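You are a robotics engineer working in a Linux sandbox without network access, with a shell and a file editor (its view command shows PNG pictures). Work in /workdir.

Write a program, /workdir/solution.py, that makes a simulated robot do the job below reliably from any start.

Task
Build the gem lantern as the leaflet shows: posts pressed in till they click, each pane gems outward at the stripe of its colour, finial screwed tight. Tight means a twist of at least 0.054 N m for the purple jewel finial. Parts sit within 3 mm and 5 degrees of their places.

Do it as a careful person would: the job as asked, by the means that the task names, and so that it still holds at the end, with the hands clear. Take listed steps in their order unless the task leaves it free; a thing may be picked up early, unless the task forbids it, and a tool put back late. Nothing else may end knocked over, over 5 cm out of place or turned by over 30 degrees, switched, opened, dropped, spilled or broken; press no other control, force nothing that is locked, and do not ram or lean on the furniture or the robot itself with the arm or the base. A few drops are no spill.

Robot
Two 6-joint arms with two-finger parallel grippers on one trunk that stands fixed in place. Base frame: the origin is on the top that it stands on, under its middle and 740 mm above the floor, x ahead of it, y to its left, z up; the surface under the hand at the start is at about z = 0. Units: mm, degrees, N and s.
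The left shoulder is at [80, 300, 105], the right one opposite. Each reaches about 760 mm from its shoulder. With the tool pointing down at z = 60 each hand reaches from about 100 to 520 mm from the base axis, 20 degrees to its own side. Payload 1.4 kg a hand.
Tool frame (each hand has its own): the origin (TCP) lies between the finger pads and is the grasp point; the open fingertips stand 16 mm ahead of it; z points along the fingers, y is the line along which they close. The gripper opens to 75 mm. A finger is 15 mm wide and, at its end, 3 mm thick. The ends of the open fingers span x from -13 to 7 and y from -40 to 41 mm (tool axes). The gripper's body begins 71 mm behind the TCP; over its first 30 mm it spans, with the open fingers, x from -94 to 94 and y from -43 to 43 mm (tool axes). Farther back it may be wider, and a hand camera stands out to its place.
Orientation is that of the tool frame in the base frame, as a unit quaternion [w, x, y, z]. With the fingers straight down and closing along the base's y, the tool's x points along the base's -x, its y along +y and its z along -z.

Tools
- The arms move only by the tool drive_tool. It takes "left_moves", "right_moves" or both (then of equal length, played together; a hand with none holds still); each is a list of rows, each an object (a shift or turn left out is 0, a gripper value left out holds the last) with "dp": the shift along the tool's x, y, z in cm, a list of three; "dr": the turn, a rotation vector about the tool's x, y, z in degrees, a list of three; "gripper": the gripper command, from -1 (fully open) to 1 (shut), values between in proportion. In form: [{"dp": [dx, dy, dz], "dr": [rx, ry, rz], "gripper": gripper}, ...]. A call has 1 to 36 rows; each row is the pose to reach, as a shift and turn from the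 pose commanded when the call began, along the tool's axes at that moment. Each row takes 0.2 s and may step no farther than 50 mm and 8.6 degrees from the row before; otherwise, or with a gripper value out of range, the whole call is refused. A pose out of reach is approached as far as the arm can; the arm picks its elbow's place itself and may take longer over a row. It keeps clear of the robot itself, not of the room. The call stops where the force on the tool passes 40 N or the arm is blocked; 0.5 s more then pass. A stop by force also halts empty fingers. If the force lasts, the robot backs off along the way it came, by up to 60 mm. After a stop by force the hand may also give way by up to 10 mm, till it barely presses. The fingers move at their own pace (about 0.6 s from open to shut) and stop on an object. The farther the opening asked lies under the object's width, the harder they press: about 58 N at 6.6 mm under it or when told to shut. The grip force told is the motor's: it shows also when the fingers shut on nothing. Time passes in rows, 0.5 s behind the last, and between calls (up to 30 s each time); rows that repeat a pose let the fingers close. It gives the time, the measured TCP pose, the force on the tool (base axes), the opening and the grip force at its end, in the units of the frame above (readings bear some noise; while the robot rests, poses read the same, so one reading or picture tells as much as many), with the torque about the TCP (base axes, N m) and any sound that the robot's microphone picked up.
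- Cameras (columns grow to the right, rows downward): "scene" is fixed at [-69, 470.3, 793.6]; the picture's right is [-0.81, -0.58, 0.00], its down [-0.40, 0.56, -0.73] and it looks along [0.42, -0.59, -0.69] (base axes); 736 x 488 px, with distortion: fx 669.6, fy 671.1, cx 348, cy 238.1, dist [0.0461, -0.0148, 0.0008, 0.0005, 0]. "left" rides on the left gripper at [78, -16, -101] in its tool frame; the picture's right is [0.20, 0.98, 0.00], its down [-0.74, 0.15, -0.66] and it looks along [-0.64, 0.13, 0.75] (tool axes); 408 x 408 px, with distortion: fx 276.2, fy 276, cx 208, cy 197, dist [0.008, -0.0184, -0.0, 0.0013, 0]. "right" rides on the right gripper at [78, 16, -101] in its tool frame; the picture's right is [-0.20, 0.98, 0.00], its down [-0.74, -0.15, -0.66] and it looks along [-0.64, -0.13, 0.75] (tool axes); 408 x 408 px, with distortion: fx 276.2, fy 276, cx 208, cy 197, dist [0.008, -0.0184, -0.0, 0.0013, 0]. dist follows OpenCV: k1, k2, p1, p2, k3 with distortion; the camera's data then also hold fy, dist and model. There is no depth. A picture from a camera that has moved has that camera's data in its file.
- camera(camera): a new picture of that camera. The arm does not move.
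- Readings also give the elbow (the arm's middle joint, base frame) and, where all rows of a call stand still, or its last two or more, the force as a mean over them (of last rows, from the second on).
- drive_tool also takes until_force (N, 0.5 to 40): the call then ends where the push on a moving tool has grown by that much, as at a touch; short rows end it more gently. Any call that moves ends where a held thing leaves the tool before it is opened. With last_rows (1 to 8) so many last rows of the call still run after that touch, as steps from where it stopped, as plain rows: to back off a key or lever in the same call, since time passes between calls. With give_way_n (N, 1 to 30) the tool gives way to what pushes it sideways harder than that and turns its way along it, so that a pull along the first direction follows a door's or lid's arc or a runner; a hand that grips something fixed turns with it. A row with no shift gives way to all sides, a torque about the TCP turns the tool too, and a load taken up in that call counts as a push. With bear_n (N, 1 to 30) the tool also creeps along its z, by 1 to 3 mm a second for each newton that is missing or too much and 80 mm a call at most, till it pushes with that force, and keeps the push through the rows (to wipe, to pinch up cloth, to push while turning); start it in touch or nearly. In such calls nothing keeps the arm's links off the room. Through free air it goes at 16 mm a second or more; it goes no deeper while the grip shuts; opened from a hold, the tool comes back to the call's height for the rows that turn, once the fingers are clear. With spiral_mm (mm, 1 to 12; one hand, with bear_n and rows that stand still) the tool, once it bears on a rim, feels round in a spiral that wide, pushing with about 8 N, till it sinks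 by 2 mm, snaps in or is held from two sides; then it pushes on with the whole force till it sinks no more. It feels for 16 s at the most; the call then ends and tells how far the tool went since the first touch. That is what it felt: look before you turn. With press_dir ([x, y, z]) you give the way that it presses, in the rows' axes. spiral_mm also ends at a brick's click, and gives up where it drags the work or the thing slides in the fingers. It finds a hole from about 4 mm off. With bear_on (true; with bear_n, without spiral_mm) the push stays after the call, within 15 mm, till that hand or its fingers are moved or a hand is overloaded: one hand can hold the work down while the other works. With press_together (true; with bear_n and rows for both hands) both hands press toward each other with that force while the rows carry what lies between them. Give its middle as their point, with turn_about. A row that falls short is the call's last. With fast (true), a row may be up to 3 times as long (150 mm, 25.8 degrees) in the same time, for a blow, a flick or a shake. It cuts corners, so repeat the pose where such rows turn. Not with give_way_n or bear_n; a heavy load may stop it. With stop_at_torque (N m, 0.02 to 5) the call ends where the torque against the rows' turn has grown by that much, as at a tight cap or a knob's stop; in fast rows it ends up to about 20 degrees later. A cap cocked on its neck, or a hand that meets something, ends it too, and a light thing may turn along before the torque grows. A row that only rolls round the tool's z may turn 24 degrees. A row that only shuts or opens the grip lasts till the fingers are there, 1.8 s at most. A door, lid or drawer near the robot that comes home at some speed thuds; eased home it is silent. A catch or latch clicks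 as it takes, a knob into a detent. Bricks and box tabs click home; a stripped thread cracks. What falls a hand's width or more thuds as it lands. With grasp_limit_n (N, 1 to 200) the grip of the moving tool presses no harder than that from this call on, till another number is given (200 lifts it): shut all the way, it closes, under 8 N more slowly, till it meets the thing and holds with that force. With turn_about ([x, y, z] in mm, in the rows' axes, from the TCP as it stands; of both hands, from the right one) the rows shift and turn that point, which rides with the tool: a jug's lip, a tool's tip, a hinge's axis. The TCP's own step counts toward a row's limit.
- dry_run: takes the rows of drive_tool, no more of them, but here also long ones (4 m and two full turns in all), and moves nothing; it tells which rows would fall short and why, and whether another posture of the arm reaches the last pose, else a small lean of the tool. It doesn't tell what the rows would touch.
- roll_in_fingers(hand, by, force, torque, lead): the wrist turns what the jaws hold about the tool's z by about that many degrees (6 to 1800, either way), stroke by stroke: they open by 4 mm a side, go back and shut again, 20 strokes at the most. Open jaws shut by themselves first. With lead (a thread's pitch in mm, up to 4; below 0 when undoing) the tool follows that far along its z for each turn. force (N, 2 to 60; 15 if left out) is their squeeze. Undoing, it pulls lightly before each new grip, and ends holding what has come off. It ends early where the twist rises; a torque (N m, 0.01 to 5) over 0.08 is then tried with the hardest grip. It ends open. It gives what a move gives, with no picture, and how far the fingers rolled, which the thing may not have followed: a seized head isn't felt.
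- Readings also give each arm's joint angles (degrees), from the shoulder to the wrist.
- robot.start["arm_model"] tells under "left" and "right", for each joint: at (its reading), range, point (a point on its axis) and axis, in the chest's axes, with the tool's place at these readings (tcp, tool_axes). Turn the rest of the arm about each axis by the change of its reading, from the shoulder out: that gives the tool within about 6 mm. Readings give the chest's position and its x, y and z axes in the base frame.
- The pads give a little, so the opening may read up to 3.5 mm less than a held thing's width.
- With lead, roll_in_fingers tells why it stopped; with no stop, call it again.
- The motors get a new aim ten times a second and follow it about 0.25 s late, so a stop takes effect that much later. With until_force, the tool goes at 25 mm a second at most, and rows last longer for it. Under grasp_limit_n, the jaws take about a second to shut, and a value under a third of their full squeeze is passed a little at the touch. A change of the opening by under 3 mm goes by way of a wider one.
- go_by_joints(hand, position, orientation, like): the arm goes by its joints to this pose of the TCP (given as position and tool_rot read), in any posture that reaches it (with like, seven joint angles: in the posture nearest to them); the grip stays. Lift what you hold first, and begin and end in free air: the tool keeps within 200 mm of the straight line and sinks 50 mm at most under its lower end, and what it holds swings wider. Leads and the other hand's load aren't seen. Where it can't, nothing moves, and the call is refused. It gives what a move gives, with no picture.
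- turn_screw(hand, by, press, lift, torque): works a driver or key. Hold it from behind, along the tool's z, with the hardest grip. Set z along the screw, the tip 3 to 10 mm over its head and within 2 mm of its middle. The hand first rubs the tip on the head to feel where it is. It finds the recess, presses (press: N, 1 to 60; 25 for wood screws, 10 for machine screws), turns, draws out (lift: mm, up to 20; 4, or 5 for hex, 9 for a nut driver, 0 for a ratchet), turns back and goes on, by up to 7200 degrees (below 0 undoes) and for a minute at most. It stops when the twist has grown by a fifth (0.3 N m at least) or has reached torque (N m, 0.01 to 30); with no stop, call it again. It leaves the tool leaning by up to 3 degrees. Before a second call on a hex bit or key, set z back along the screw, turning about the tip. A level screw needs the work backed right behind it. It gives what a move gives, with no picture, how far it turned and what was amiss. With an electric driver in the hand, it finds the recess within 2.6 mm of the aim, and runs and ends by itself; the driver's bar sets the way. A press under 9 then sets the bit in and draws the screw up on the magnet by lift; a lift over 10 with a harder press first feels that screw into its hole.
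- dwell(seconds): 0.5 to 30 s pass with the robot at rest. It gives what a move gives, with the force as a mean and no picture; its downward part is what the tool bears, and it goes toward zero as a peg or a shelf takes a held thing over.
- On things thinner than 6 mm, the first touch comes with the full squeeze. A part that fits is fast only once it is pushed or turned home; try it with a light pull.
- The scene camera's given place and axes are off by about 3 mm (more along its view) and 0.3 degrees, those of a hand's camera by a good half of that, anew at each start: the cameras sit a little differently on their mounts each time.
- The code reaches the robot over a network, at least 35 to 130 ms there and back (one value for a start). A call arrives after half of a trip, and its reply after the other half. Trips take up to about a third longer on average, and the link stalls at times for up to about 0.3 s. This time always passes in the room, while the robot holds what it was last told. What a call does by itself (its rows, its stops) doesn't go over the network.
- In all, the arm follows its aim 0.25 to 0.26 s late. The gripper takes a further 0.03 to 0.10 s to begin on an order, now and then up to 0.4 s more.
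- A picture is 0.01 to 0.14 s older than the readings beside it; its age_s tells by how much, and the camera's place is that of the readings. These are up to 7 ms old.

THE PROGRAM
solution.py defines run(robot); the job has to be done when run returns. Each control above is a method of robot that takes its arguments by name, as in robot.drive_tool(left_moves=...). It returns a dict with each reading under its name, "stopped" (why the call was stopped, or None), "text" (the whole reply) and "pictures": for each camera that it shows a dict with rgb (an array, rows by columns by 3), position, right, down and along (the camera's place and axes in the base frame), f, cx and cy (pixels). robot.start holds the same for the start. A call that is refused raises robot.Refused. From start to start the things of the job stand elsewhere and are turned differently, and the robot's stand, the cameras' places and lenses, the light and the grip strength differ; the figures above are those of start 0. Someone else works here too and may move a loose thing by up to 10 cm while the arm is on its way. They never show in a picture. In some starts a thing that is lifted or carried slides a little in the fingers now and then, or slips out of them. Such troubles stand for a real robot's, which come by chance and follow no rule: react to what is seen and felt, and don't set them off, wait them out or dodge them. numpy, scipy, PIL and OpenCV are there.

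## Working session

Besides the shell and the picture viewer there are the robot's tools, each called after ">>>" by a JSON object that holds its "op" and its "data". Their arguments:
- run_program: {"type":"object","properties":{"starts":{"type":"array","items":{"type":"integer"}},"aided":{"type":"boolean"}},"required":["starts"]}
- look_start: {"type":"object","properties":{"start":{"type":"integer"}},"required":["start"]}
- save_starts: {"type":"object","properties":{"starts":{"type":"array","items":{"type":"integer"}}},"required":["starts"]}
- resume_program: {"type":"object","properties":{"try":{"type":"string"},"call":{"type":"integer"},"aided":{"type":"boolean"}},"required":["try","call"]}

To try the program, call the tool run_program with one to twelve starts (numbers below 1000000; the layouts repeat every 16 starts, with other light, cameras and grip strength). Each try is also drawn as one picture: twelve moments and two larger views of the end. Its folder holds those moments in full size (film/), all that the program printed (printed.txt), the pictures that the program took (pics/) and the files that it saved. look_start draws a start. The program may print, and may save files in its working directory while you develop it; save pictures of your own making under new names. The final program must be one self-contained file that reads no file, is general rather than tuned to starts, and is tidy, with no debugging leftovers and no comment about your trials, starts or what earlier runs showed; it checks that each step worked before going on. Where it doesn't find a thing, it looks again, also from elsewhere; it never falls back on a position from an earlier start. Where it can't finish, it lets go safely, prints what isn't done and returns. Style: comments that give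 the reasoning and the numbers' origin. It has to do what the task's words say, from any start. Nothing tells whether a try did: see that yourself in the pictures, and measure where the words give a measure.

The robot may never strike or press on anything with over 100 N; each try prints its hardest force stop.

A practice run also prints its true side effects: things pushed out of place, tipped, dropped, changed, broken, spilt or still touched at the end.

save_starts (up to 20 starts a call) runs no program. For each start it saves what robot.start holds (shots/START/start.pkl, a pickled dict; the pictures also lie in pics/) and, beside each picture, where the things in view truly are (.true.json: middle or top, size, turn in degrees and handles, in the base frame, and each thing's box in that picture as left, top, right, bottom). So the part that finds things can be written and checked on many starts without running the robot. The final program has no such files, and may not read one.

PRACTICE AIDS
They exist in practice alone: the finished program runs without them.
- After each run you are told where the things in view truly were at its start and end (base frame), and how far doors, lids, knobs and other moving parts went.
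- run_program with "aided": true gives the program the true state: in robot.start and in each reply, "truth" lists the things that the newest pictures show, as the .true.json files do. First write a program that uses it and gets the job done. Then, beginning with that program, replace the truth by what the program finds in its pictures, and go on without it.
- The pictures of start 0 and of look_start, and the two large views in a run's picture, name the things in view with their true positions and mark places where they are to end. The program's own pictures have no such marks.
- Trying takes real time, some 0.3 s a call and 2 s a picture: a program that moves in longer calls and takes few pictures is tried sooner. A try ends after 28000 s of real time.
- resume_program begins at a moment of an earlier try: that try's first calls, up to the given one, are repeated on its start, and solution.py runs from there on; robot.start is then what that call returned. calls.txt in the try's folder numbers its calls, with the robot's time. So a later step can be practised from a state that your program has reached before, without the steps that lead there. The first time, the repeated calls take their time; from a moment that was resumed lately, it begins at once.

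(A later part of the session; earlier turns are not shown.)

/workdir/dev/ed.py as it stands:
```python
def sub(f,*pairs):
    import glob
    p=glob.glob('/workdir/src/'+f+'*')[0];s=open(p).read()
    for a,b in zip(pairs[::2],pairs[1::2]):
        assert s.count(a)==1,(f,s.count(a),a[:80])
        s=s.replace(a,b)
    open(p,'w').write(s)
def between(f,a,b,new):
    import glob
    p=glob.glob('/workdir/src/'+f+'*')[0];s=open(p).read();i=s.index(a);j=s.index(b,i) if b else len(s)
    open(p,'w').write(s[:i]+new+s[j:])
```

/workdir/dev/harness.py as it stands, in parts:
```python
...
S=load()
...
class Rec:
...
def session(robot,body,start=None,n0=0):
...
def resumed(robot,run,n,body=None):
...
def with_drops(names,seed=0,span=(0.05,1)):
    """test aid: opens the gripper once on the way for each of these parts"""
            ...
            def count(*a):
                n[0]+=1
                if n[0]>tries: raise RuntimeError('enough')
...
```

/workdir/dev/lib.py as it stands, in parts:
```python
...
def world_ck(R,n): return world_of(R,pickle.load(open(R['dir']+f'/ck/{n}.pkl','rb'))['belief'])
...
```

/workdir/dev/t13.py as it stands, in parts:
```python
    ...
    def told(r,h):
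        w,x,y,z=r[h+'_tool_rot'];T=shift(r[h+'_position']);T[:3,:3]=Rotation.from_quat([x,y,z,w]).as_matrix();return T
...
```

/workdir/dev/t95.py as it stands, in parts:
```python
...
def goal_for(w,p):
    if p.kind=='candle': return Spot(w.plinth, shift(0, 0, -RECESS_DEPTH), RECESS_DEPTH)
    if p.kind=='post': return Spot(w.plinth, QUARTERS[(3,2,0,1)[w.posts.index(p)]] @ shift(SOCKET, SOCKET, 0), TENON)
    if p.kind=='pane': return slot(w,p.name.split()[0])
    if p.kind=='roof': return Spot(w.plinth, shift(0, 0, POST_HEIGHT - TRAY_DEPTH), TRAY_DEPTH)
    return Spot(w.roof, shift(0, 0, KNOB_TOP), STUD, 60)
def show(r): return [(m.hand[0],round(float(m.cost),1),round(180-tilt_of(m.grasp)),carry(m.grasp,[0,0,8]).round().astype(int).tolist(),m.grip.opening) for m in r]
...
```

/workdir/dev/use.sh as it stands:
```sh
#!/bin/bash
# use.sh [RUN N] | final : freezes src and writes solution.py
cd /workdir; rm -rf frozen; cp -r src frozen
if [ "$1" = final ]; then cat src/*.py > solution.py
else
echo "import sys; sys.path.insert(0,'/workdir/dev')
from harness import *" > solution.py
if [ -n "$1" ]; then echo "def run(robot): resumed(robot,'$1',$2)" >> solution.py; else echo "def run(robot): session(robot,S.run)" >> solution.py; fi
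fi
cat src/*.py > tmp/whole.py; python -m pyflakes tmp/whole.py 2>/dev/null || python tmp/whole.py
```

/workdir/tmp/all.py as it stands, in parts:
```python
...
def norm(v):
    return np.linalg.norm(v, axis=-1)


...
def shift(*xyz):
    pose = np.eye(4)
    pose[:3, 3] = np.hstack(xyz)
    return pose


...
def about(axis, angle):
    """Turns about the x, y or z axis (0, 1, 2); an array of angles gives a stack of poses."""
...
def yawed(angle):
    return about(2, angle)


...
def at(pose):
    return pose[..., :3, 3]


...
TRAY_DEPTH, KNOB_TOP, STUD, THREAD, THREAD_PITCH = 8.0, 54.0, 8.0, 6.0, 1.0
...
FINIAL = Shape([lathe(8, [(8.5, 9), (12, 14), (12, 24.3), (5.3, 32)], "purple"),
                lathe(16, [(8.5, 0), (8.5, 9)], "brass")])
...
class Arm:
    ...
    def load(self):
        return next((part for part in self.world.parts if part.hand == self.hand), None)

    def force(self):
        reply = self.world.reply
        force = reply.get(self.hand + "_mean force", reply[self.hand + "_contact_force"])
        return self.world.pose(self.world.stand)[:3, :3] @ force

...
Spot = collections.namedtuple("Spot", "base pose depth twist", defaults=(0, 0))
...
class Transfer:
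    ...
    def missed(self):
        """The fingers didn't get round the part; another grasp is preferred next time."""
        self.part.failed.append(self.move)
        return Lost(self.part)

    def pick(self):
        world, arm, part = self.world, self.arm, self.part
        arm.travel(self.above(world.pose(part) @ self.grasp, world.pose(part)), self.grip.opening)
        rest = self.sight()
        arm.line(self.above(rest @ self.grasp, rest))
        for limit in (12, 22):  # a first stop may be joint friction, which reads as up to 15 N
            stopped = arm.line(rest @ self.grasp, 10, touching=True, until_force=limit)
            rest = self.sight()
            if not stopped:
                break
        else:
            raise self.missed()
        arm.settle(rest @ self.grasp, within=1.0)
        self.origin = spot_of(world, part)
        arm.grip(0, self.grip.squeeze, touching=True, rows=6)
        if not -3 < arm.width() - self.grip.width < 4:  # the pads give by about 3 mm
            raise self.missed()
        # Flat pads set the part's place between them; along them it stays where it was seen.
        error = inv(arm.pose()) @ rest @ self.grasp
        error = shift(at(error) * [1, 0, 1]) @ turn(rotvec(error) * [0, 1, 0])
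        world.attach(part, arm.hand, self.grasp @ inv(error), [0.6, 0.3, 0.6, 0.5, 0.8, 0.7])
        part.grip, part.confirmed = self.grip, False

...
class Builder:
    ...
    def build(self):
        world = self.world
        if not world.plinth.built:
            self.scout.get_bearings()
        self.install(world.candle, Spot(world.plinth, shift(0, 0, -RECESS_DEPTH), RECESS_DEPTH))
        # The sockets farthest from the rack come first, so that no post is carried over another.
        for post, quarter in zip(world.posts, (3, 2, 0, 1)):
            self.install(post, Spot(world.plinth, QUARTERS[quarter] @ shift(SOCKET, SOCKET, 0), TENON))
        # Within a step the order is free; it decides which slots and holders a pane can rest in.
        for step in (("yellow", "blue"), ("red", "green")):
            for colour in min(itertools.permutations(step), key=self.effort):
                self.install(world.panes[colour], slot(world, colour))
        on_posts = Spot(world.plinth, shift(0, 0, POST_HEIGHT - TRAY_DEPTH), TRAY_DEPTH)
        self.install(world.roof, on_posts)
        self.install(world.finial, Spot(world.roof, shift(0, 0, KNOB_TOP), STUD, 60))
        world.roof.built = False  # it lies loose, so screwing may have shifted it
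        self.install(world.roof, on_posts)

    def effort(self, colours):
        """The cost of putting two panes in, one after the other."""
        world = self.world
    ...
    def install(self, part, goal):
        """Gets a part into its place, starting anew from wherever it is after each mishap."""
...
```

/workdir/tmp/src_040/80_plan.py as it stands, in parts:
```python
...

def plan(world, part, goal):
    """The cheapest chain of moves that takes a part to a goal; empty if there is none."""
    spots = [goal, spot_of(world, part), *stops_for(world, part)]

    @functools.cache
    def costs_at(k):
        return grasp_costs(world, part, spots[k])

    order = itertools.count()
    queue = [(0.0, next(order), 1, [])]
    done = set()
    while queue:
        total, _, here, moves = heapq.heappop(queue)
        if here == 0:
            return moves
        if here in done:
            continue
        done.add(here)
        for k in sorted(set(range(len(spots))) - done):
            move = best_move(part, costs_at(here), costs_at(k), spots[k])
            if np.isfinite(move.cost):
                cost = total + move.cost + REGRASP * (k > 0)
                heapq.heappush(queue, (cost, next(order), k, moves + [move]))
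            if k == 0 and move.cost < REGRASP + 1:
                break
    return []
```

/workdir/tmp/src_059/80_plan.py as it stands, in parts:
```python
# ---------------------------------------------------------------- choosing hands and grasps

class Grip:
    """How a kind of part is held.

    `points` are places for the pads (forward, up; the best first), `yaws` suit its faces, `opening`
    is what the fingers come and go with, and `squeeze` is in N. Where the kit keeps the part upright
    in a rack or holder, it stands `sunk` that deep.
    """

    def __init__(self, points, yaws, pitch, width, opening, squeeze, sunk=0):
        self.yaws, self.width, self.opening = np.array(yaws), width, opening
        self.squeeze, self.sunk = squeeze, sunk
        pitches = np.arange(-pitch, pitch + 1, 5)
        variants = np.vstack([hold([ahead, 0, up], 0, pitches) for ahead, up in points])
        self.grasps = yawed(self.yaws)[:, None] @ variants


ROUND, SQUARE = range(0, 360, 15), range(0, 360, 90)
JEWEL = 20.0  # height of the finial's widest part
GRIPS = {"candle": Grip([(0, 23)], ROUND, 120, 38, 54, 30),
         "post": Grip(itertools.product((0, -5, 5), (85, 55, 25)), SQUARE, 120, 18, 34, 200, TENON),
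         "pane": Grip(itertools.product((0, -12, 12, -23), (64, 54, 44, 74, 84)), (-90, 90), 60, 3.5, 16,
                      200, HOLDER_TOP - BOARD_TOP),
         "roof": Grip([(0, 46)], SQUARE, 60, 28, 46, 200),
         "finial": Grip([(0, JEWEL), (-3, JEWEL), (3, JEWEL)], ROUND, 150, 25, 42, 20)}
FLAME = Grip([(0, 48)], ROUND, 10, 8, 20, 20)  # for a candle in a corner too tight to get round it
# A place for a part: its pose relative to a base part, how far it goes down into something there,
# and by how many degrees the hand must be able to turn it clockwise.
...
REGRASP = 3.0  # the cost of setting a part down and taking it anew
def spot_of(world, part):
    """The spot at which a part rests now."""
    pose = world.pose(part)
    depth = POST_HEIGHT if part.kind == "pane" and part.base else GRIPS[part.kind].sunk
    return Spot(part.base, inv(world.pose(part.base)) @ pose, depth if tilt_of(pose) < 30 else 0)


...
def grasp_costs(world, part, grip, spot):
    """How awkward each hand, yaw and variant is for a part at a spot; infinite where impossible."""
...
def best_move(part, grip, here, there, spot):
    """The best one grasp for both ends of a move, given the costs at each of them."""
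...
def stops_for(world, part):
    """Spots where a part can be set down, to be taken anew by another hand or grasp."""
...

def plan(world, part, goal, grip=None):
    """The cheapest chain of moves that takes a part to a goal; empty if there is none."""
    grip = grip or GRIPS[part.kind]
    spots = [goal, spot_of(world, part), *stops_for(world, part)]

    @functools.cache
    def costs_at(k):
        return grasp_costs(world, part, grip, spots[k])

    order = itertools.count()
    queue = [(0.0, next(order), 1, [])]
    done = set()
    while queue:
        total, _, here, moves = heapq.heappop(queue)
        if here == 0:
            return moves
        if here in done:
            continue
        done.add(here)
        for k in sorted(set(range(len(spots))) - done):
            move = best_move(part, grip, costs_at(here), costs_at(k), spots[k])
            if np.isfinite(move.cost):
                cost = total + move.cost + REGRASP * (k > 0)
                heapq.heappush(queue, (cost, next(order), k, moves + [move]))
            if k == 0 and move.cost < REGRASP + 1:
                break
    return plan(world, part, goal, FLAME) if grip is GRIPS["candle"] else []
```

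```bash
cd /workdir; awk '/^CK 267/,/^312 /' runs/059_start410/out.txt | grep -v -E '^       (plinth|board|red pane)' | cut -c1-210 | head -90
```

```text
CK 267
PLAN red pane [('right', 3.5, 0)]
268 R pick>travel>follow 31  t496 [ 410.1 -489.4  132.9] F [-0.2 -0.2  0.5] tz -0.01 w 16.5 g0  
269 PIC right pick>sight>misses>look
270 R pick>line 3  t498 [ 407.  -489.9  131.4] F [ 1.6 -1.3  1.1] tz -0.03 w 16.5 g0  
271 R pick>line 14 until_force=12 t502 [ 405.3 -491.9   57.6] F [ 1.3 -1.1 -0.1] tz 0.01 w 16.5 g0  
272 PIC right pick>sight>misses>look
273 R pick>settle>line 3  t504 [ 405.9 -491.    57.8] F [-0.2 -0.4 -0.5] tz 0.03 w 16.5 g0  
274 R pick>settle>line 3  t505 [ 407.5 -491.5   59.1] F [-1.9  1.5 -0.2] tz 0.00 w 16.5 g0  
275 R pick>settle>line 3  t506 [ 407.5 -491.2   58.7] F [-0.   0.2  0.7] tz -0.01 w 16.5 g0  
276 R pick>grip 6 grasp_limit_n=200 t508 [ 407.2 -491.5   58.2] F [ 0.2 -0.3  1.7] tz -0.01 w 3.3 g59  
277 R lift>bring 11  t511 [ 408.1 -491.7   89.8] F [-1.4  1.  -1.4] tz -0.02 w 3.3 g59  
   TRUE red gem pane [  94. -311.   89.] -90.0 2
278 R seat_pane>hover>travel>follow 20  t517 [ 258.7 -182.5  191.5] F [ 1.1 -0.3  0.9] tz 0.01 w 3.3 g59  
   TRUE red gem pane [-52.   1. 193.] -90.0 9
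279 PIC right seat_pane>hover>watch>look
280 PIC scene seat_pane>hover>look
281 R seat_pane>thread_pane>settle>line 4  t519 [ 256.9 -185.7  189.4] F [0.8 0.3 0.4] tz -0.01 w 3.3 g59  
   TRUE red gem pane [-55.  -3. 189.] -89.0 11
282 R seat_pane>thread_pane>settle>line 3  t520 [ 257.4 -185.8  190.2] F [-1.   0.5 -1.1] tz -0.05 w 3.3 g59  
283 R seat_pane>thread_pane>settle>line 3  t522 [ 257.3 -184.8  189.9] F [ 0.  -0.4 -0.5] tz 0.00 w 3.3 g59  
284 R seat_pane>thread_pane>through>bring 6  t524 [ 256.  -184.8  180.4] F [ 0.8 -0.4  0.8] tz 0.04 w 3.3 g59  
   TRUE red gem pane [-55.  -3. 179.] -89.0 11
     strain at 99.6: -0.5 slack 0.0 [ 1.5 -2.7 98.8]
285 R seat_pane>thread_pane>through>bring 14  t527 [ 258.7 -184.1  168.2] F [-0.5  0.1 -1.2] tz 0.00 w 3.3 g59  
   TRUE red gem pane [-53.   0. 170.] -90.0 9
     strain at 90.0: -1.3 slack 0.0 [-0.6  1.4 89.1]
286 R seat_pane>thread_pane>lower>line 6  t529 [ 262.3 -182.9  162.1] F [-1.2 -0.2 -1.5] tz -0.03 w 3.3 g59  
   TRUE red gem pane [-49.   1. 164.] -90.0 4
     strain at 84.0: -2.3 slack 0.0 [-0.4  0.6 82.2]
287 PIC right seat_pane>slide_pane>watch>look
288 R seat_pane>slide_pane>bring 18 until_force=10 t534 [ 265.  -182.7   93.7] F [-0.6 -0.3  0.3] tz 0.02 w 3.3 g59 STOP stopped in row 14 (right hand): the force on the tool changed by as much as was asked; th
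   TRUE red gem pane [-46.   0.  95.] -90.0 1
289 R seat_pane>slide_pane>bring 18 until_force=20 t537 [ 264.6 -181.2   92.8] F [-1.1 -0.5  1.5] tz -0.03 w 3.3 g59 STOP stopped in row 11 (right hand): the force on the tool changed by as much as was asked; t
290 R seat_pane>rise>bring 21  t542 [ 258.3 -182.5  185. ] F [-0.8 -0.4 -1.5] tz -0.02 w 3.3 g59  
   TRUE red gem pane [-53.   1. 187.] -89.0 8
291 PIC right seat_pane>watch>look
292 R seat_pane>thread_pane>settle>line 4  t544 [ 256.8 -186.   189.8] F [0.7 0.3 0.2] tz -0.03 w 3.3 g59  
   TRUE red gem pane [-55.  -3. 189.] -89.0 11
293 R seat_pane>thread_pane>settle>line 3  t545 [ 256.5 -185.8  188.3] F [ 0.3  0.1 -0.3] tz 0.02 w 3.3 g59  
   TRUE red gem pane [-55.  -3. 187.] -89.0 11
294 R seat_pane>thread_pane>settle>line 3  t546 [ 257.9 -185.   189.9] F [-0.9 -0.2 -1.5] tz -0.04 w 3.3 g59  
   TRUE red gem pane [-53.  -2. 189.] -89.0 11
295 R seat_pane>thread_pane>settle>line 3  t548 [ 257.  -185.2  189.2] F [0.7 0.2 0.9] tz -0.03 w 3.3 g59  
296 R seat_pane>thread_pane>through>bring 6  t549 [ 257.  -184.9  180.7] F [0.8 0.2 0.7] tz 0.02 w 3.3 g59  
   TRUE red gem pane [-54.  -2. 180.] -89.0 11
     strain at 99.6: 0.2 slack 0.3 [ 1.  -2.7 99.5]
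297 R seat_pane>thread_pane>through>bring 14  t553 [ 259.8 -183.6  169.3] F [-1.2 -0.3 -1.5] tz -0.01 w 3.3 g59  
   TRUE red gem pane [-52.   0. 171.] -90.0 8
     strain at 90.0: 0.1 slack 0.3 [-1.3  0.7 90.6]
298 R seat_pane>thread_pane>lower>line 6  t555 [ 263.  -182.7  164.7] F [-1.3  0.1 -1. ] tz -0.01 w 3.3 g59  
   TRUE red gem pane [-48.   1. 166.] -90.0 4
     strain at 84.0: 0.8 slack 0.3 [-0.9 -0.  85.1]
299 PIC right seat_pane>slide_pane>watch>look
300 R seat_pane>slide_pane>bring 18 until_force=10 t560 [ 264.9 -182.6   93.4] F [-2.2 -0.3 -1.6] tz 0.03 w 3.3 g60 STOP stopped in row 15 (right hand): the force on the tool changed by as much as was asked; th
   TRUE red gem pane [-46.   0.  95.] -90.0 0
301 R seat_pane>slide_pane>bring 18 until_force=20 t563 [ 265.8 -182.5   93.1] F [-1.2  1.   3.9] tz -0.01 w 3.3 g59 STOP stopped in row 11 (right hand): the force on the tool changed by as much as was asked; t
302 R seat_pane>rise>bring 21  t568 [ 258.  -182.4  185.5] F [-0.5 -0.7 -1.3] tz 0.02 w 3.3 g59  
   TRUE red gem pane [-53.   1. 187.] -90.0 9
303 PIC right seat_pane>watch>look
304 R seat_pane>thread_pane>settle>line 4  t570 [ 257.8 -186.7  190.1] F [0.5 0.5 0.6] tz -0.04 w 3.3 g59  
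   TRUE red gem pane [-54.  -3. 189.] -89.0 11
305 R seat_pane>thread_pane>settle>line 3  t571 [ 256.5 -185.2  188.6] F [0.3 0.4 0.1] tz 0.01 w 3.3 g59  
   TRUE red gem pane [-55.  -2. 187.] -89.0 11
306 R seat_pane>thread_pane>settle>line 3  t572 [ 256.7 -185.5  188.3] F [0.8 0.3 0.8] tz -0.01 w 3.3 g59  
307 R seat_pane>thread_pane>through>bring 6  t574 [ 257.7 -185.   179.4] F [-0.2  0.5  0.5] tz 0.00 w 3.3 g59  
   TRUE red gem pane [-54.  -2. 178.] -88.0 11
     strain at 99.6: -0.8 slack 0.3 [-0.1 -2.7 98.6]
308 R seat_pane>thread_pane>through>bring 14  t578 [ 259.2 -184.1  167.8] F [-1.3  0.2 -1.1] tz 0.00 w 3.3 g59  
   TRUE red gem pane [-52.   0. 170.] -90.0 8
     strain at 90.0: -0.8 slack 0.3 [-1.2  1.2 89.6]
309 R seat_pane>thread_pane>lower>line 6  t579 [ 262.9 -182.   162.9] F [-1.1 -0.1 -0.8] tz -0.02 w 3.3 g59  
   TRUE red gem pane [-48.   1. 165.] -90.0 4
     strain at 84.0: -0.5 slack 0.3 [-1.1 -0.6 83.8]
310 PIC right seat_pane>slide_pane>watch>look
311 R seat_pane>slide_pane>bring 18 until_force=10 t584 [ 265.3 -183.    93.7] F [-1.1  0.5  0.4] tz -0.02 w 3.3 g60 STOP stopped in row 14 (right hand): the force on the tool changed by as much as was asked; t
   TRUE red gem pane [-46.   0.  95.] -90.0 1
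312 R seat_pane>slide_pane>bring 18 until_force=20 t587 [ 265.8 -182.5   92.9] F [-2.6  1.5  3. ] tz -0.01 w 3.3 g59 STOP stopped in row 11 (right hand): the force on the tool changed by as much as was asked; t
```

```bash
cd /workdir/dev; cat > e83.py <<'E'
from ed import *
sub('80','''    in a rack or holder, it stands `sunk` that deep.
    """

    def __init__(self, points, yaws, pitch, width, opening, squeeze, sunk=0):
''','''    in a rack or holder, it stands `sunk` that deep. The pads close along the y of `frame`.
    """

    def __init__(self, points, yaws, pitch, width, opening, squeeze, sunk=0, frame=np.eye(4)):
''','''yawed(self.yaws)[:, None] @ variants''','''yawed(self.yaws)[:, None] @ frame @ variants''',
'''FLAME = Grip([(0, 48)], ROUND, 10, 8, 20, 20)  # for a candle in a corner too tight to get round it
''','''# For corners too tight for those: the candle by its flame; the finial with less room, or by its ends.
SPARE_GRIPS = {"candle": [Grip([(0, 48)], ROUND, 10, 8, 20, 20)],
               "finial": [Grip([(0, JEWEL), (-4, JEWEL), (4, JEWEL)], ROUND, 150, 25, 33, 20),
                          Grip([(0, 0), (0, 3), (0, 6)], ROUND, 5, 32, 42, 20,
                               frame=shift(FINIAL.middle) @ about(0, 90))]}
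''')
between('80','def plan(world','\n\n# ------' if 0 else None,'''def plan(world, part, goal):
    """The cheapest chain of moves that takes a part to a goal; empty if there is none."""
    usual = GRIPS[part.kind]
    spots = [goal, spot_of(world, part), *stops_for(world, part)]

    @functools.cache
    def costs_at(k, grip):
        return grasp_costs(world, part, grip, spots[k])

    def chain(first_grip):
        order = itertools.count()
        queue = [(0.0, next(order), 1, [])]
        done = set()
        while queue:
            total, _, here, moves = heapq.heappop(queue)
            if here == 0:
                return moves
            grip = usual if moves else first_grip
            if here in done or np.isinf(costs_at(here, grip)).all():
                continue
            done.add(here)
            for k in sorted(set(range(len(spots))) - done):
                move = best_move(part, grip, costs_at(here, grip), costs_at(k, grip), spots[k])
                if np.isfinite(move.cost):
                    cost = total + move.cost + REGRASP * (k > 0)
                    heapq.heappush(queue, (cost, next(order), k, moves + [move]))
                if k == 0 and move.cost < REGRASP + 1:
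                    break
        return []

    return next(filter(None, map(chain, [usual, *SPARE_GRIPS.get(part.kind, [])])), [])


''')
E
python3 e83.py; tail -5 ../src/80_plan.py | cat -A | cut -c1-60; cat > t96.py <<'E'
from t95 import *
for run,n in (('059_start402',397),('059_start403',463),('059_start405',388)):
    d='/workdir/runs/'+run;R=dict(dir=d,start=pickle.load(open(d+'/start.pkl','rb')));w=world_ck(R,n);t=time.time()
    print(run,show(plan(w,w.finial,goal_for(w,w.finial))),time.time()-t,[grasp_costs(w,w.finial,g,spot_of(w,w.finial)).min() for g in SPARE_GRIPS['finial']])
E
OMP_NUM_THREADS=1 python3 t96.py; grep -n "def resting" -A25 ../src/*.py | head -70
```

```text
        return []$
$
    return next(filter(None, map(chain, [usual, *SPARE_GRIPS
$
$
059_start402 [('r', 2.9, 35, [-4, -1, 20], 33), ('r', 1.4, 25, [0, 0, 20], 42)] 18.99003839492798 [np.float64(1.130642322057485), np.float64(inf)]
059_start403 [('l', 1.4, 90, [-4, 1, 20], 33), ('l', 3.3, 65, [-3, 0, 20], 42)] 18.09657907485962 [np.float64(1.030225920932535), np.float64(1.0519503300898256)]
059_start405 [('r', 1.1, 90, [-6, 0, 16], 42), ('l', 3.1, 50, [-3, 0, 20], 42)] 12.153826713562012 [np.float64(inf), np.float64(0.7065259223544802)]
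../src/70_find.py:109:def resting(shape, pose):
../src/70_find.py-110-    """The pose, raised or lowered until the shape touches the table or the board."""
../src/70_find.py-111-    points = carry(pose, np.vstack([shape.point, shape.corners]))
../src/70_find.py-112-    return shift(0, 0, (BOARD_TOP * (over_board(points) > 0) - points[:, 2]).max()) @ pose
../src/70_find.py-113-
../src/70_find.py-114-
../src/70_find.py-115-def guesses_at(part, eye, patch):
../src/70_find.py-116-    """Poses in which a part may rest so that its middle is seen in line with a patch."""
../src/70_find.py-117-
../src/70_find.py-118-    def in_line(height):
../src/70_find.py-119-        return eye + (patch - eye) * (eye[2] - height) / (eye - patch)[2]
../src/70_find.py-120-
../src/70_find.py-121-    def off_centre(floor):
../src/70_find.py-122-        return np.abs(in_line(floor + part.shape.bulk[2])[:2]).max()
../src/70_find.py-123-
../src/70_find.py-124-    shape, guesses = part.shape, []
../src/70_find.py-125-    inward = [over_board(patch + step) - over_board(patch) for step in np.eye(3)]
../src/70_find.py-126-    on_edge = abs(over_board(patch)) < PATCH[part.kind] + 15
../src/70_find.py-127-    floors = [0, BOARD_TOP] if on_edge else [BOARD_TOP * (over_board(patch) > 0)]
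../src/70_find.py-128-    if part.hint:  # what slips over the lantern stays on the plinth; the roof stays on the posts
../src/70_find.py-129-        lantern = PLINTH_TOP + POST_HEIGHT * (part.kind == "roof")
../src/70_find.py-130-        floors = ([floor for floor in floors if off_centre(floor) > 66]
../src/70_find.py-131-                  + [lantern] * bool(off_centre(lantern) < 80)) or floors
../src/70_find.py-132-    for tilt, yaws in ATTITUDES[part.kind]:
../src/70_find.py-133-        stances = [(np.eye(4), floor) for floor in floors]
../src/70_find.py-134-        if on_edge and tilt == 0:
```

```bash
cd /workdir/dev; cat > t97.py <<'E'
import re,glob,numpy as np,os
rows=[]
for d in sorted(glob.glob('/workdir/runs/04[034]_*')+glob.glob('/workdir/runs/05[039]_*')):
    for l in open(d+'/out.txt'):
        m=re.match(r'(\d+) [LR] pick>(line|settle>line) (\d+) (\S*) t\d+ \[.*?\] F \[(.*?)\]',l)
        if m and (m[4] or 'settle' in m[2]):
            F=np.array(m[5].split(),float);rows.append((np.linalg.norm(F),os.path.basename(d),m[1],m[2],m[4],'STOP' in l))
print(len(rows));F=np.array([r[0] for r in rows]);print(np.percentile(F,[50,90,99]))
for r in rows:
    if r[0]>5.5 or r[5]: print('%.1f'%r[0],*r[1:])
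E
python3 t97.py
```

```text
1886
[ 1.2083046   2.78117968 10.4371128 ]
6.8 053_start302 55 settle>line  False
8.0 053_start302 56 settle>line  False
6.9 053_start302 57 settle>line  False
2.6 059_start401 390 line until_force=12 True
15.3 059_start401 392 line until_force=22 False
16.3 059_start401 394 settle>line  False
20.6 059_start401 395 settle>line  False
21.4 059_start401 396 settle>line  False
24.9 059_start401 397 settle>line  False
5.7 059_start408 443 line until_force=12 False
10.2 059_start408 446 settle>line  False
11.9 059_start408 447 settle>line  False
14.4 059_start408 448 settle>line  False
0.8 059_start410 758 line until_force=12 True
13.9 059_start410 760 line until_force=22 False
16.7 059_start410 762 settle>line  False
18.4 059_start410 763 settle>line  False
24.7 059_start410 764 settle>line  False
25.9 059_start410 765 settle>line  False
1.0 059_start413 423 line until_force=12 True
20.6 059_start413 425 line until_force=22 False
21.5 059_start413 427 settle>line  False
27.2 059_start413 428 settle>line  False
31.5 059_start413 429 settle>line  False
29.2 059_start413 430 settle>line  False
3.0 059_start413 479 line until_force=12 True
21.5 059_start413 481 line until_force=22 False
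26.8 059_start413 483 settle>line  False
```

```bash
cd /workdir/dev; cat > e84.py <<'E'
from ed import *
sub('85','''            if not stopped:
                break
        else:
            raise self.missed()
        arm.settle''','''            if not stopped:
                break
        short = norm(at(arm.aim) - at(world.told[arm.hand]))  # up to 2 mm by friction alone
        if stopped or (short > 3 and norm(arm.force()) > 8):
            raise self.missed()
        arm.settle''')
sub('95','''        self.install(world.finial, Spot(world.roof, shift(0, 0, KNOB_TOP), STUD, 60))
        world.roof.built = False  # it lies loose, so screwing may have shifted it
        self.install(world.roof, on_posts)
''','''        try:
            self.install(world.finial, Spot(world.roof, shift(0, 0, KNOB_TOP), STUD, 60))
        finally:
            world.roof.built = False  # it lies loose, so the work on the finial may have shifted it
            self.install(world.roof, on_posts)
''')
E
python3 e84.py; cd ..; dev/use.sh; for s in "402 396" "403 462" "405 387"; do set -- $s; grep -E "^($2|$(($2+1))) " runs/059_start$1/out.txt | cut -c1-150; done; cat > solution.py <<'E'
import sys; sys.path.insert(0,'/workdir/dev')
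from harness import *
def run(robot):
    s=os.getcwd().split('start')[-1][:3]
    resumed(robot,'059_start'+s,{'402':397,'403':463,'405':388}[s])
E
ls runs/058_start1031 runs/057_start1031
```

```text
396 R check_loose_parts>find>examine>close_ups>look_at>follow 18  t755 [ 384.3 -344.3  116.8] F [ 0.3  0.  -0.3] tz -0.01 w 75.2 g0  
397 PIC right check_loose_parts>find>examine>close_ups>look_at>look
462 L check_loose_parts>find>examine>close_ups>look_at>follow 17  t913 [295.5 119.2 120.5] F [-0.5 -0.  -0.3] tz -0.03 w 74.8 g0  
463 PIC left check_loose_parts>find>examine>close_ups>look_at>look
387 R check_loose_parts>find>examine>close_ups>look_at>follow 18  t742 [ 372.  -138.5  120.8] F [1.3 1.1 0.8] tz -0.03 w 74.6 g0  
388 PIC right check_loose_parts>find>examine>close_ups>look_at>look
runs/057_start1031:
all.py
calls.txt
ck
film
film.png
out.txt
pics
printed.txt
rec2.pkl
solution.py
start.pkl

runs/058_start1031:
all.py
calls.txt
film
film.png
out.txt
pics
printed.txt
rec2.pkl
solution.py
start.pkl
```

>>> {"op": "resume_program", "data": {"try": "059_start405", "call": 388, "aided": true}}

```text
start 405: the program ran to its end; ended at 1141 s after 150 calls; force stops 0; side effects: none; picture: runs/061_start405/film.png
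truly, at the start (base frame, mm): battery candle middle [300.0, -109.0, 38.0], turned 178.0 degrees; blue gem pane middle [403.0, 355.0, 58.0], turned -90.0 degrees; yellow gem pane middle [403.0, 235.0, 58.0], turned -90.0 degrees; green gem pane middle [403.0, -145.0, 58.0], turned -90.0 degrees; red gem pane middle [403.0, -265.0, 58.0], turned -90.0 degrees; black lantern roof middle [277.0, -227.0, 40.0], turned 93.0 degrees; grooved corner post middle [260.0, 360.0, 70.0], turned -90.0 degrees; grooved corner post middle [260.0, 310.0, 70.0], turned -90.0 degrees; grooved corner post middle [260.0, 260.0, 70.0], turned -90.0 degrees; grooved corner post middle [260.0, 210.0, 70.0], turned -90.0 degrees; purple jewel finial middle [314.0, -338.0, 25.0], turned -116.0 degrees; lantern project board middle [345.0, 45.0, 16.0], turned -90.0 degrees; black lantern plinth middle [310.0, 45.0, 21.0], turned -90.0 degrees; white washing basket middle [415.0, 590.0, 30.0], turned -90.0 degrees; pink t-shirt middle [314.0, 585.0, 36.0], its own corners (two of the hem, then the upper outer ends) [[307.0, 649.0, 5.0], [294.0, 617.0, 6.0], [333.0, 507.0, 5.0], [282.0, 663.0, 6.0]], the middle of its top edge [346.0, 644.0, 37.0], 20% lying open; gem lantern leaflet middle [614.0, 45.0, 133.0], turned -86.0 degrees
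truly, at the end (base frame, mm): red gem pane middle [264.0, 45.0, 82.0], turned -91.0 degrees; black lantern roof middle [310.0, 45.0, 156.0], turned -1.0 degrees; grooved corner post middle [265.0, 90.0, 77.0], turned -180.0 degrees; grooved corner post middle [265.0, 0.0, 77.0], turned 179.0 degrees; purple jewel finial middle [310.0, 45.0, 195.0], turned 95.0 degrees; pink t-shirt middle [314.0, 585.0, 36.0], its own corners (two of the hem, then the upper outer ends) [[307.0, 649.0, 5.0], [294.0, 617.0, 6.0], [333.0, 507.0, 5.0], [282.0, 663.0, 6.0]], the middle of its top edge [346.0, 644.0, 37.0], 20% lying open; white washing basket middle [415.0, 590.0, 30.0], turned -90.0 degrees
536 The finial bears a twist of 0.11 N m
538 Done: the lantern is built
calls 538 real 464 cpu 30
```

```bash
cd /workdir; cp tmp/solution_059.py solution.py; grep -v -E '^       (plinth|board|roof|finial)' runs/061_start405/out.txt | cut -c1-190 | sed -n '1,50p'; echo ...; grep -v -E '^       (plinth|board|roof|finial)' runs/061_start405/out.txt | cut -c1-170 | tail -48
```

```text
PLAN yellow pane []
PLAN blue pane []
PLAN blue pane []
PLAN yellow pane []
PLAN red pane []
PLAN green pane []
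PLAN green pane []
PLAN red pane []
389 PIC scene check_loose_parts>check_plinth>look
CK 389
PLAN finial [('right', 1.1, 90), ('left', 3.1, 50)]
390 R pick>travel>follow 14  t762 [ 375.3 -115.7   68.7] F [1.5 0.7 0.4] tz 0.01 w 47.9 g0  
391 PIC right pick>sight>misses>look
392 R pick>line 5  t764 [ 375.5 -120.    63.9] F [-2.1 -1.  -0.6] tz 0.06 w 42.0 g0  
393 R pick>line 7 until_force=12 t766 [ 373.9 -119.4   37.6] F [-1.4 -0.9  0.3] tz -0.04 w 42.0 g0  
394 PIC right pick>sight>misses>look
395 R pick>settle>line 3  t768 [ 373.5 -119.8   37.7] F [ 0.2 -0.   0. ] tz -0.02 w 42.0 g0  
396 R pick>settle>line 3  t769 [ 375.  -118.4   38.2] F [0.9 0.7 0.4] tz -0.01 w 42.0 g0  
397 R pick>settle>line 3  t770 [ 375.7 -120.5   37.2] F [ 0.8  0.5 -0. ] tz 0.00 w 42.0 g0  
398 R pick>grip 6 grasp_limit_n=20 t773 [ 376.1 -119.6   37.1] F [-0.2  0.1  1.5] tz 0.00 w 32.1 g16  
399 R lift>bring 10  t776 [ 377.5 -119.    63.7] F [ 0.8  0.7 -0.2] tz 0.01 w 32.1 g16  
   TRUE purple jewel finial [  70. -170.   48.] -172.0 90
400 R hover>travel>follow 30  t784 [ 288.5 -108.6   54.4] F [-0.3 -0.2 -0.1] tz 0.04 w 32.1 g16  
   TRUE purple jewel finial [ -18. -160.   39.] -84.0 91
401 PIC right hover>watch>look
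402 PIC scene hover>look
403 R approach>line 5  t786 [ 289.4 -107.3   43.6] F [-0.1 -0.5  0.1] tz 0.02 w 32.0 g16  
   TRUE purple jewel finial [ -16. -159.   29.] -85.0 90
404 PIC right approach>watch>look
405 R approach>align>settle>line 3  t788 [ 291.1 -108.1   40.1] F [ 0.2  0.6 -0.1] tz 0.03 w 32.0 g16  
   TRUE purple jewel finial [ -15. -159.   25.] -86.0 90
406 R approach>align>settle>line 3  t790 [ 289.3 -108.2   39.6] F [ 0.2 -0.5 -0.3] tz 0.00 w 32.0 g16  
407 R land>lower>line 3  t791 [ 290.6 -107.8   39.3] F [-0.3 -0.2 -0.6] tz 0.01 w 32.0 g16  
     strain at 2.0: 0.0 slack 0.0 [-2.2 -0.4 -0.8]
408 R land>lower>line 4  t793 [ 290.8 -107.6   37.5] F [0.  0.1 0. ] tz -0.03 w 32.0 g16  
   TRUE purple jewel finial [ -16. -159.   22.] -85.0 90
     strain at 0.0: 0.4 slack 0.0 [-0.4 -0.6 -1. ]
409 R land>lower>line 4  t794 [ 290.5 -107.6   36.6] F [1.  0.7 4.4] tz 0.00 w 32.1 g16  
     strain at -2.0: 3.0 slack 0.0 [ 0.5 -0.6 -0.7]
410 R land>lower>line 4  t796 [ 290.1 -107.5   36.4] F [0.6 1.2 6.2] tz 0.02 w 32.0 g16  
     strain at -4.0: 5.4 slack 0.0 [ 0.6 -0.7 -0.4]
411 R release>grip 3  t798 [ 289.9 -108.5   34.8] F [-0.4  0.3  1.4] tz -0.02 w 42.2 g0  
   TRUE purple jewel finial [ -15. -161.   22.] -86.0 90
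412 R release>line 7  t800 [ 291.4 -107.4   60.6] F [ 0.3  0.1 -0.8] tz -0.01 w 42.2 g0  
413 PIC right release>sight>misses>look
414 PIC scene check_loose_parts>check_plinth>look
CK 414
PLAN finial [('left', 3.1, 50)]
415 R park>travel>follow 22  t806 [ 222.2 -394.1  322.3] F [0.5 0.5 0.3] tz 0.04 w 42.2 g0  
416 L pick>travel>follow 36  t815 [ 283.8 -123.6   54.6] F [0.4 0.  0.1] tz 0.01 w 42.0 g0  
...
499 L stroke>take>grip 1 grasp_limit_n=20 t1060 [303.8  39.7 208.7] F [-0.2  0.6 -0. ] tz -0.01 w 25.1 g16  
500 L stroke 19 stop_at_torque=0.13 t1065 [313.1  40.3 210. ] F [-2.5  2.   5.2] tz 0.00 w 25.1 g16  
501 L stroke>go_back 20  t1070 [302.3  39.7 206.3] F [-0.7  1.9 -1.7] tz -0.01 w 35.9 g0  
502 PIC left sight>misses>look
503 L stroke>take>grip 1 grasp_limit_n=20 t1072 [302.2  39.7 206.6] F [-0.3  0.7 -0.4] tz -0.02 w 25.2 g16  
504 L stroke 18 stop_at_torque=0.13 t1078 [313.7  42.  208.8] F [-0.4 -0.8 -0.2] tz 0.08 w 25.2 g16  
505 L stroke>go_back 20  t1083 [303.   38.4 206.9] F [-0.7  1.8 -1.2] tz 0.02 w 36.1 g0  
506 L stroke>take>grip 1 grasp_limit_n=20 t1085 [303.1  38.8 206.6] F [ 0.1  0.2 -0.1] tz 0.02 w 25.2 g16  
507 L stroke 18 stop_at_torque=0.13 t1091 [312.3  41.5 208.4] F [-1.   1.1  0.4] tz 0.00 w 25.2 g17  
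508 L stroke>go_back 20  t1096 [301.6  40.7 206.5] F [-0.2  1.8 -1.2] tz -0.02 w 35.7 g0  
509 L stroke>take>grip 1 grasp_limit_n=20 t1097 [302.8  40.4 206.7] F [ 0.4 -0.1  0.5] tz 0.00 w 24.8 g16  
510 L stroke 18 stop_at_torque=0.13 t1104 [312.9  41.  208.9] F [ 0.6 -3.   3.7] tz 0.27 w 24.8 g16  
511 L stroke>go_back 20  t1108 [304.5  39.5 206.9] F [-0.6  1.  -0.9] tz -0.02 w 35.9 g0  
512 L holding_twist>twists 2  t1110 [303.3  39.6 205.3] F [ 0.7 -3.2  1.7] tz 0.01 w 35.9 g0  
513 L holding_twist>twists 1  t1110 [303.4  39.7 205.2] F [ 1.1 -1.7  0.7] tz 0.03 w 35.9 g0  
514 L holding_twist>twists 1  t1111 [303.4  39.7 205.2] F [ 0.8 -1.   0.6] tz -0.01 w 35.9 g0  
515 L holding_twist>twists 1  t1112 [303.4  39.7 205.2] F [ 0.8 -1.5  1. ] tz 0.02 w 35.9 g0  
516 L holding_twist>twists 2  t1113 [303.3  39.7 205.8] F [-1.1  0.7 -1.1] tz -0.03 w 35.9 g0  
517 L holding_twist>twists 1  t1114 [303.2  39.6 205.9] F [-0.8  0.3 -0.4] tz 0.02 w 35.9 g0  
518 L holding_twist>twists 1  t1115 [303.2  39.6 205.9] F [-0.2  0.  -0.7] tz -0.01 w 35.9 g0  
519 L holding_twist>twists 1  t1116 [303.2  39.6 205.9] F [-0.4  0.  -0.3] tz -0.01 w 35.9 g0  
520 L holding_twist>twists 2  t1117 [304.2  40.1 206.3] F [-0.6  0.5 -0.9] tz 0.05 w 35.9 g0  
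521 L holding_twist>twists 1  t1118 [304.3  39.9 206.6] F [-0.8  0.8 -0.9] tz 0.06 w 35.9 g0  
522 L holding_twist>twists 1  t1118 [304.4  39.9 206.6] F [-0.8  0.5 -0.9] tz 0.02 w 35.9 g0  
523 L holding_twist>twists 1  t1119 [304.4  39.9 206.7] F [-1.   0.4 -0.6] tz -0.02 w 35.9 g0  
524 L holding_twist>go_back 6  t1121 [303.   38.7 207. ] F [-0.9  1.7 -1.7] tz -0.04 w 35.9 g0  
525 L holding_twist>take>grip 1 grasp_limit_n=20 t1123 [302.6  38.9 206.3] F [-0.2  0.6  0.1] tz 0.01 w 25.3 g16  
526 L holding_twist>twists 2  t1124 [302.8  40.2 205.8] F [ 1.4 -3.7  4.1] tz 0.25 w 25.0 g16  
527 L holding_twist>twists 1  t1125 [302.7  39.9 205.7] F [-0.  -0.8  3.1] tz 0.14 w 25.0 g16  
528 L holding_twist>twists 1  t1126 [302.5  39.8 205.8] F [ 0.6 -0.8  3.4] tz 0.15 w 25.0 g16  
529 L holding_twist>twists 1  t1127 [302.5  39.8 205.7] F [ 0.4 -1.3  4.2] tz 0.17 w 25.0 g16  
530 L holding_twist>twists 2  t1128 [303.9  40.1 206. ] F [0.  0.8 1.6] tz 0.20 w 24.9 g16  
531 L holding_twist>twists 1  t1129 [304.   39.9 206. ] F [ 0.1 -0.2  2.5] tz 0.09 w 24.9 g16  
532 L holding_twist>twists 1  t1130 [304.   39.7 206.1] F [-1.1  1.5 -0.3] tz 0.08 w 24.9 g16  
533 L holding_twist>twists 1  t1131 [304.   39.7 206.1] F [-0.4  1.1  0. ] tz 0.12 w 24.9 g16  
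534 L holding_twist>go_back 7  t1133 [303.4  38.7 204.6] F [-0.1  1.6 -1.6] tz -0.03 w 36.2 g0  
535 L grip 3  t1134 [303.4  38.8 204.7] F [-0.   0.1 -0.1] tz 0.00 w 41.9 g0  
536 L line 8  t1137 [303.2  39.7 241.4] F [-0.2  1.  -1.3] tz -0.03 w 41.9 g0  
! The finial bears a twist of 0.11 N m
SEATED finial True 0.0 [-0.  0. -0.] r[ 0.  0. 48.]
SEATED finial True 0.0 [-0.  0. -0.] r[ 0.  0. 48.]
537 PIC scene check_loose_parts>check_plinth>look
CK 537
SEATED roof True 0.23 [0.4 0.1 0.5] r[  0.1   0.  -89.8]
SEATED roof True 0.23 [0.4 0.1 0.5] r[  0.1   0.  -89.8]
SEATED roof True 0.23 [0.4 0.1 0.5] r[  0.1   0.  -89.8]
538 L stand_clear>park>travel>follow 18  t1141 [222.1 394.1 321.9] F [-0.4 -0.3 -0.9] tz 0.00 w 41.9 g0  
! Done: the lantern is built
```

```bash
cd /workdir; dev/use.sh; cat > solution.py <<'E'
import sys; sys.path.insert(0,'/workdir/dev')
from harness import *
def run(robot):
    with_drops(['finial']*2,2,(0.15,0.7)); session(robot,S.run)
E
ps aux --sort=-%cpu | head -4 | cut -c1-150
```

```text
USER       PID %CPU %MEM    VSZ   RSS TTY      STAT START   TIME COMMAND
root         1  0.5  0.3  67828 15460 ?        S<Ll Dec22   5:58 /process_api --firecracker-init --addr 0.0.0.0:2024 --max-ws-buffer-size 32768 --bloc
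root      2319  0.4  0.0      0     0 ?        I    Dec22   5:18 [kdamond.0]
```

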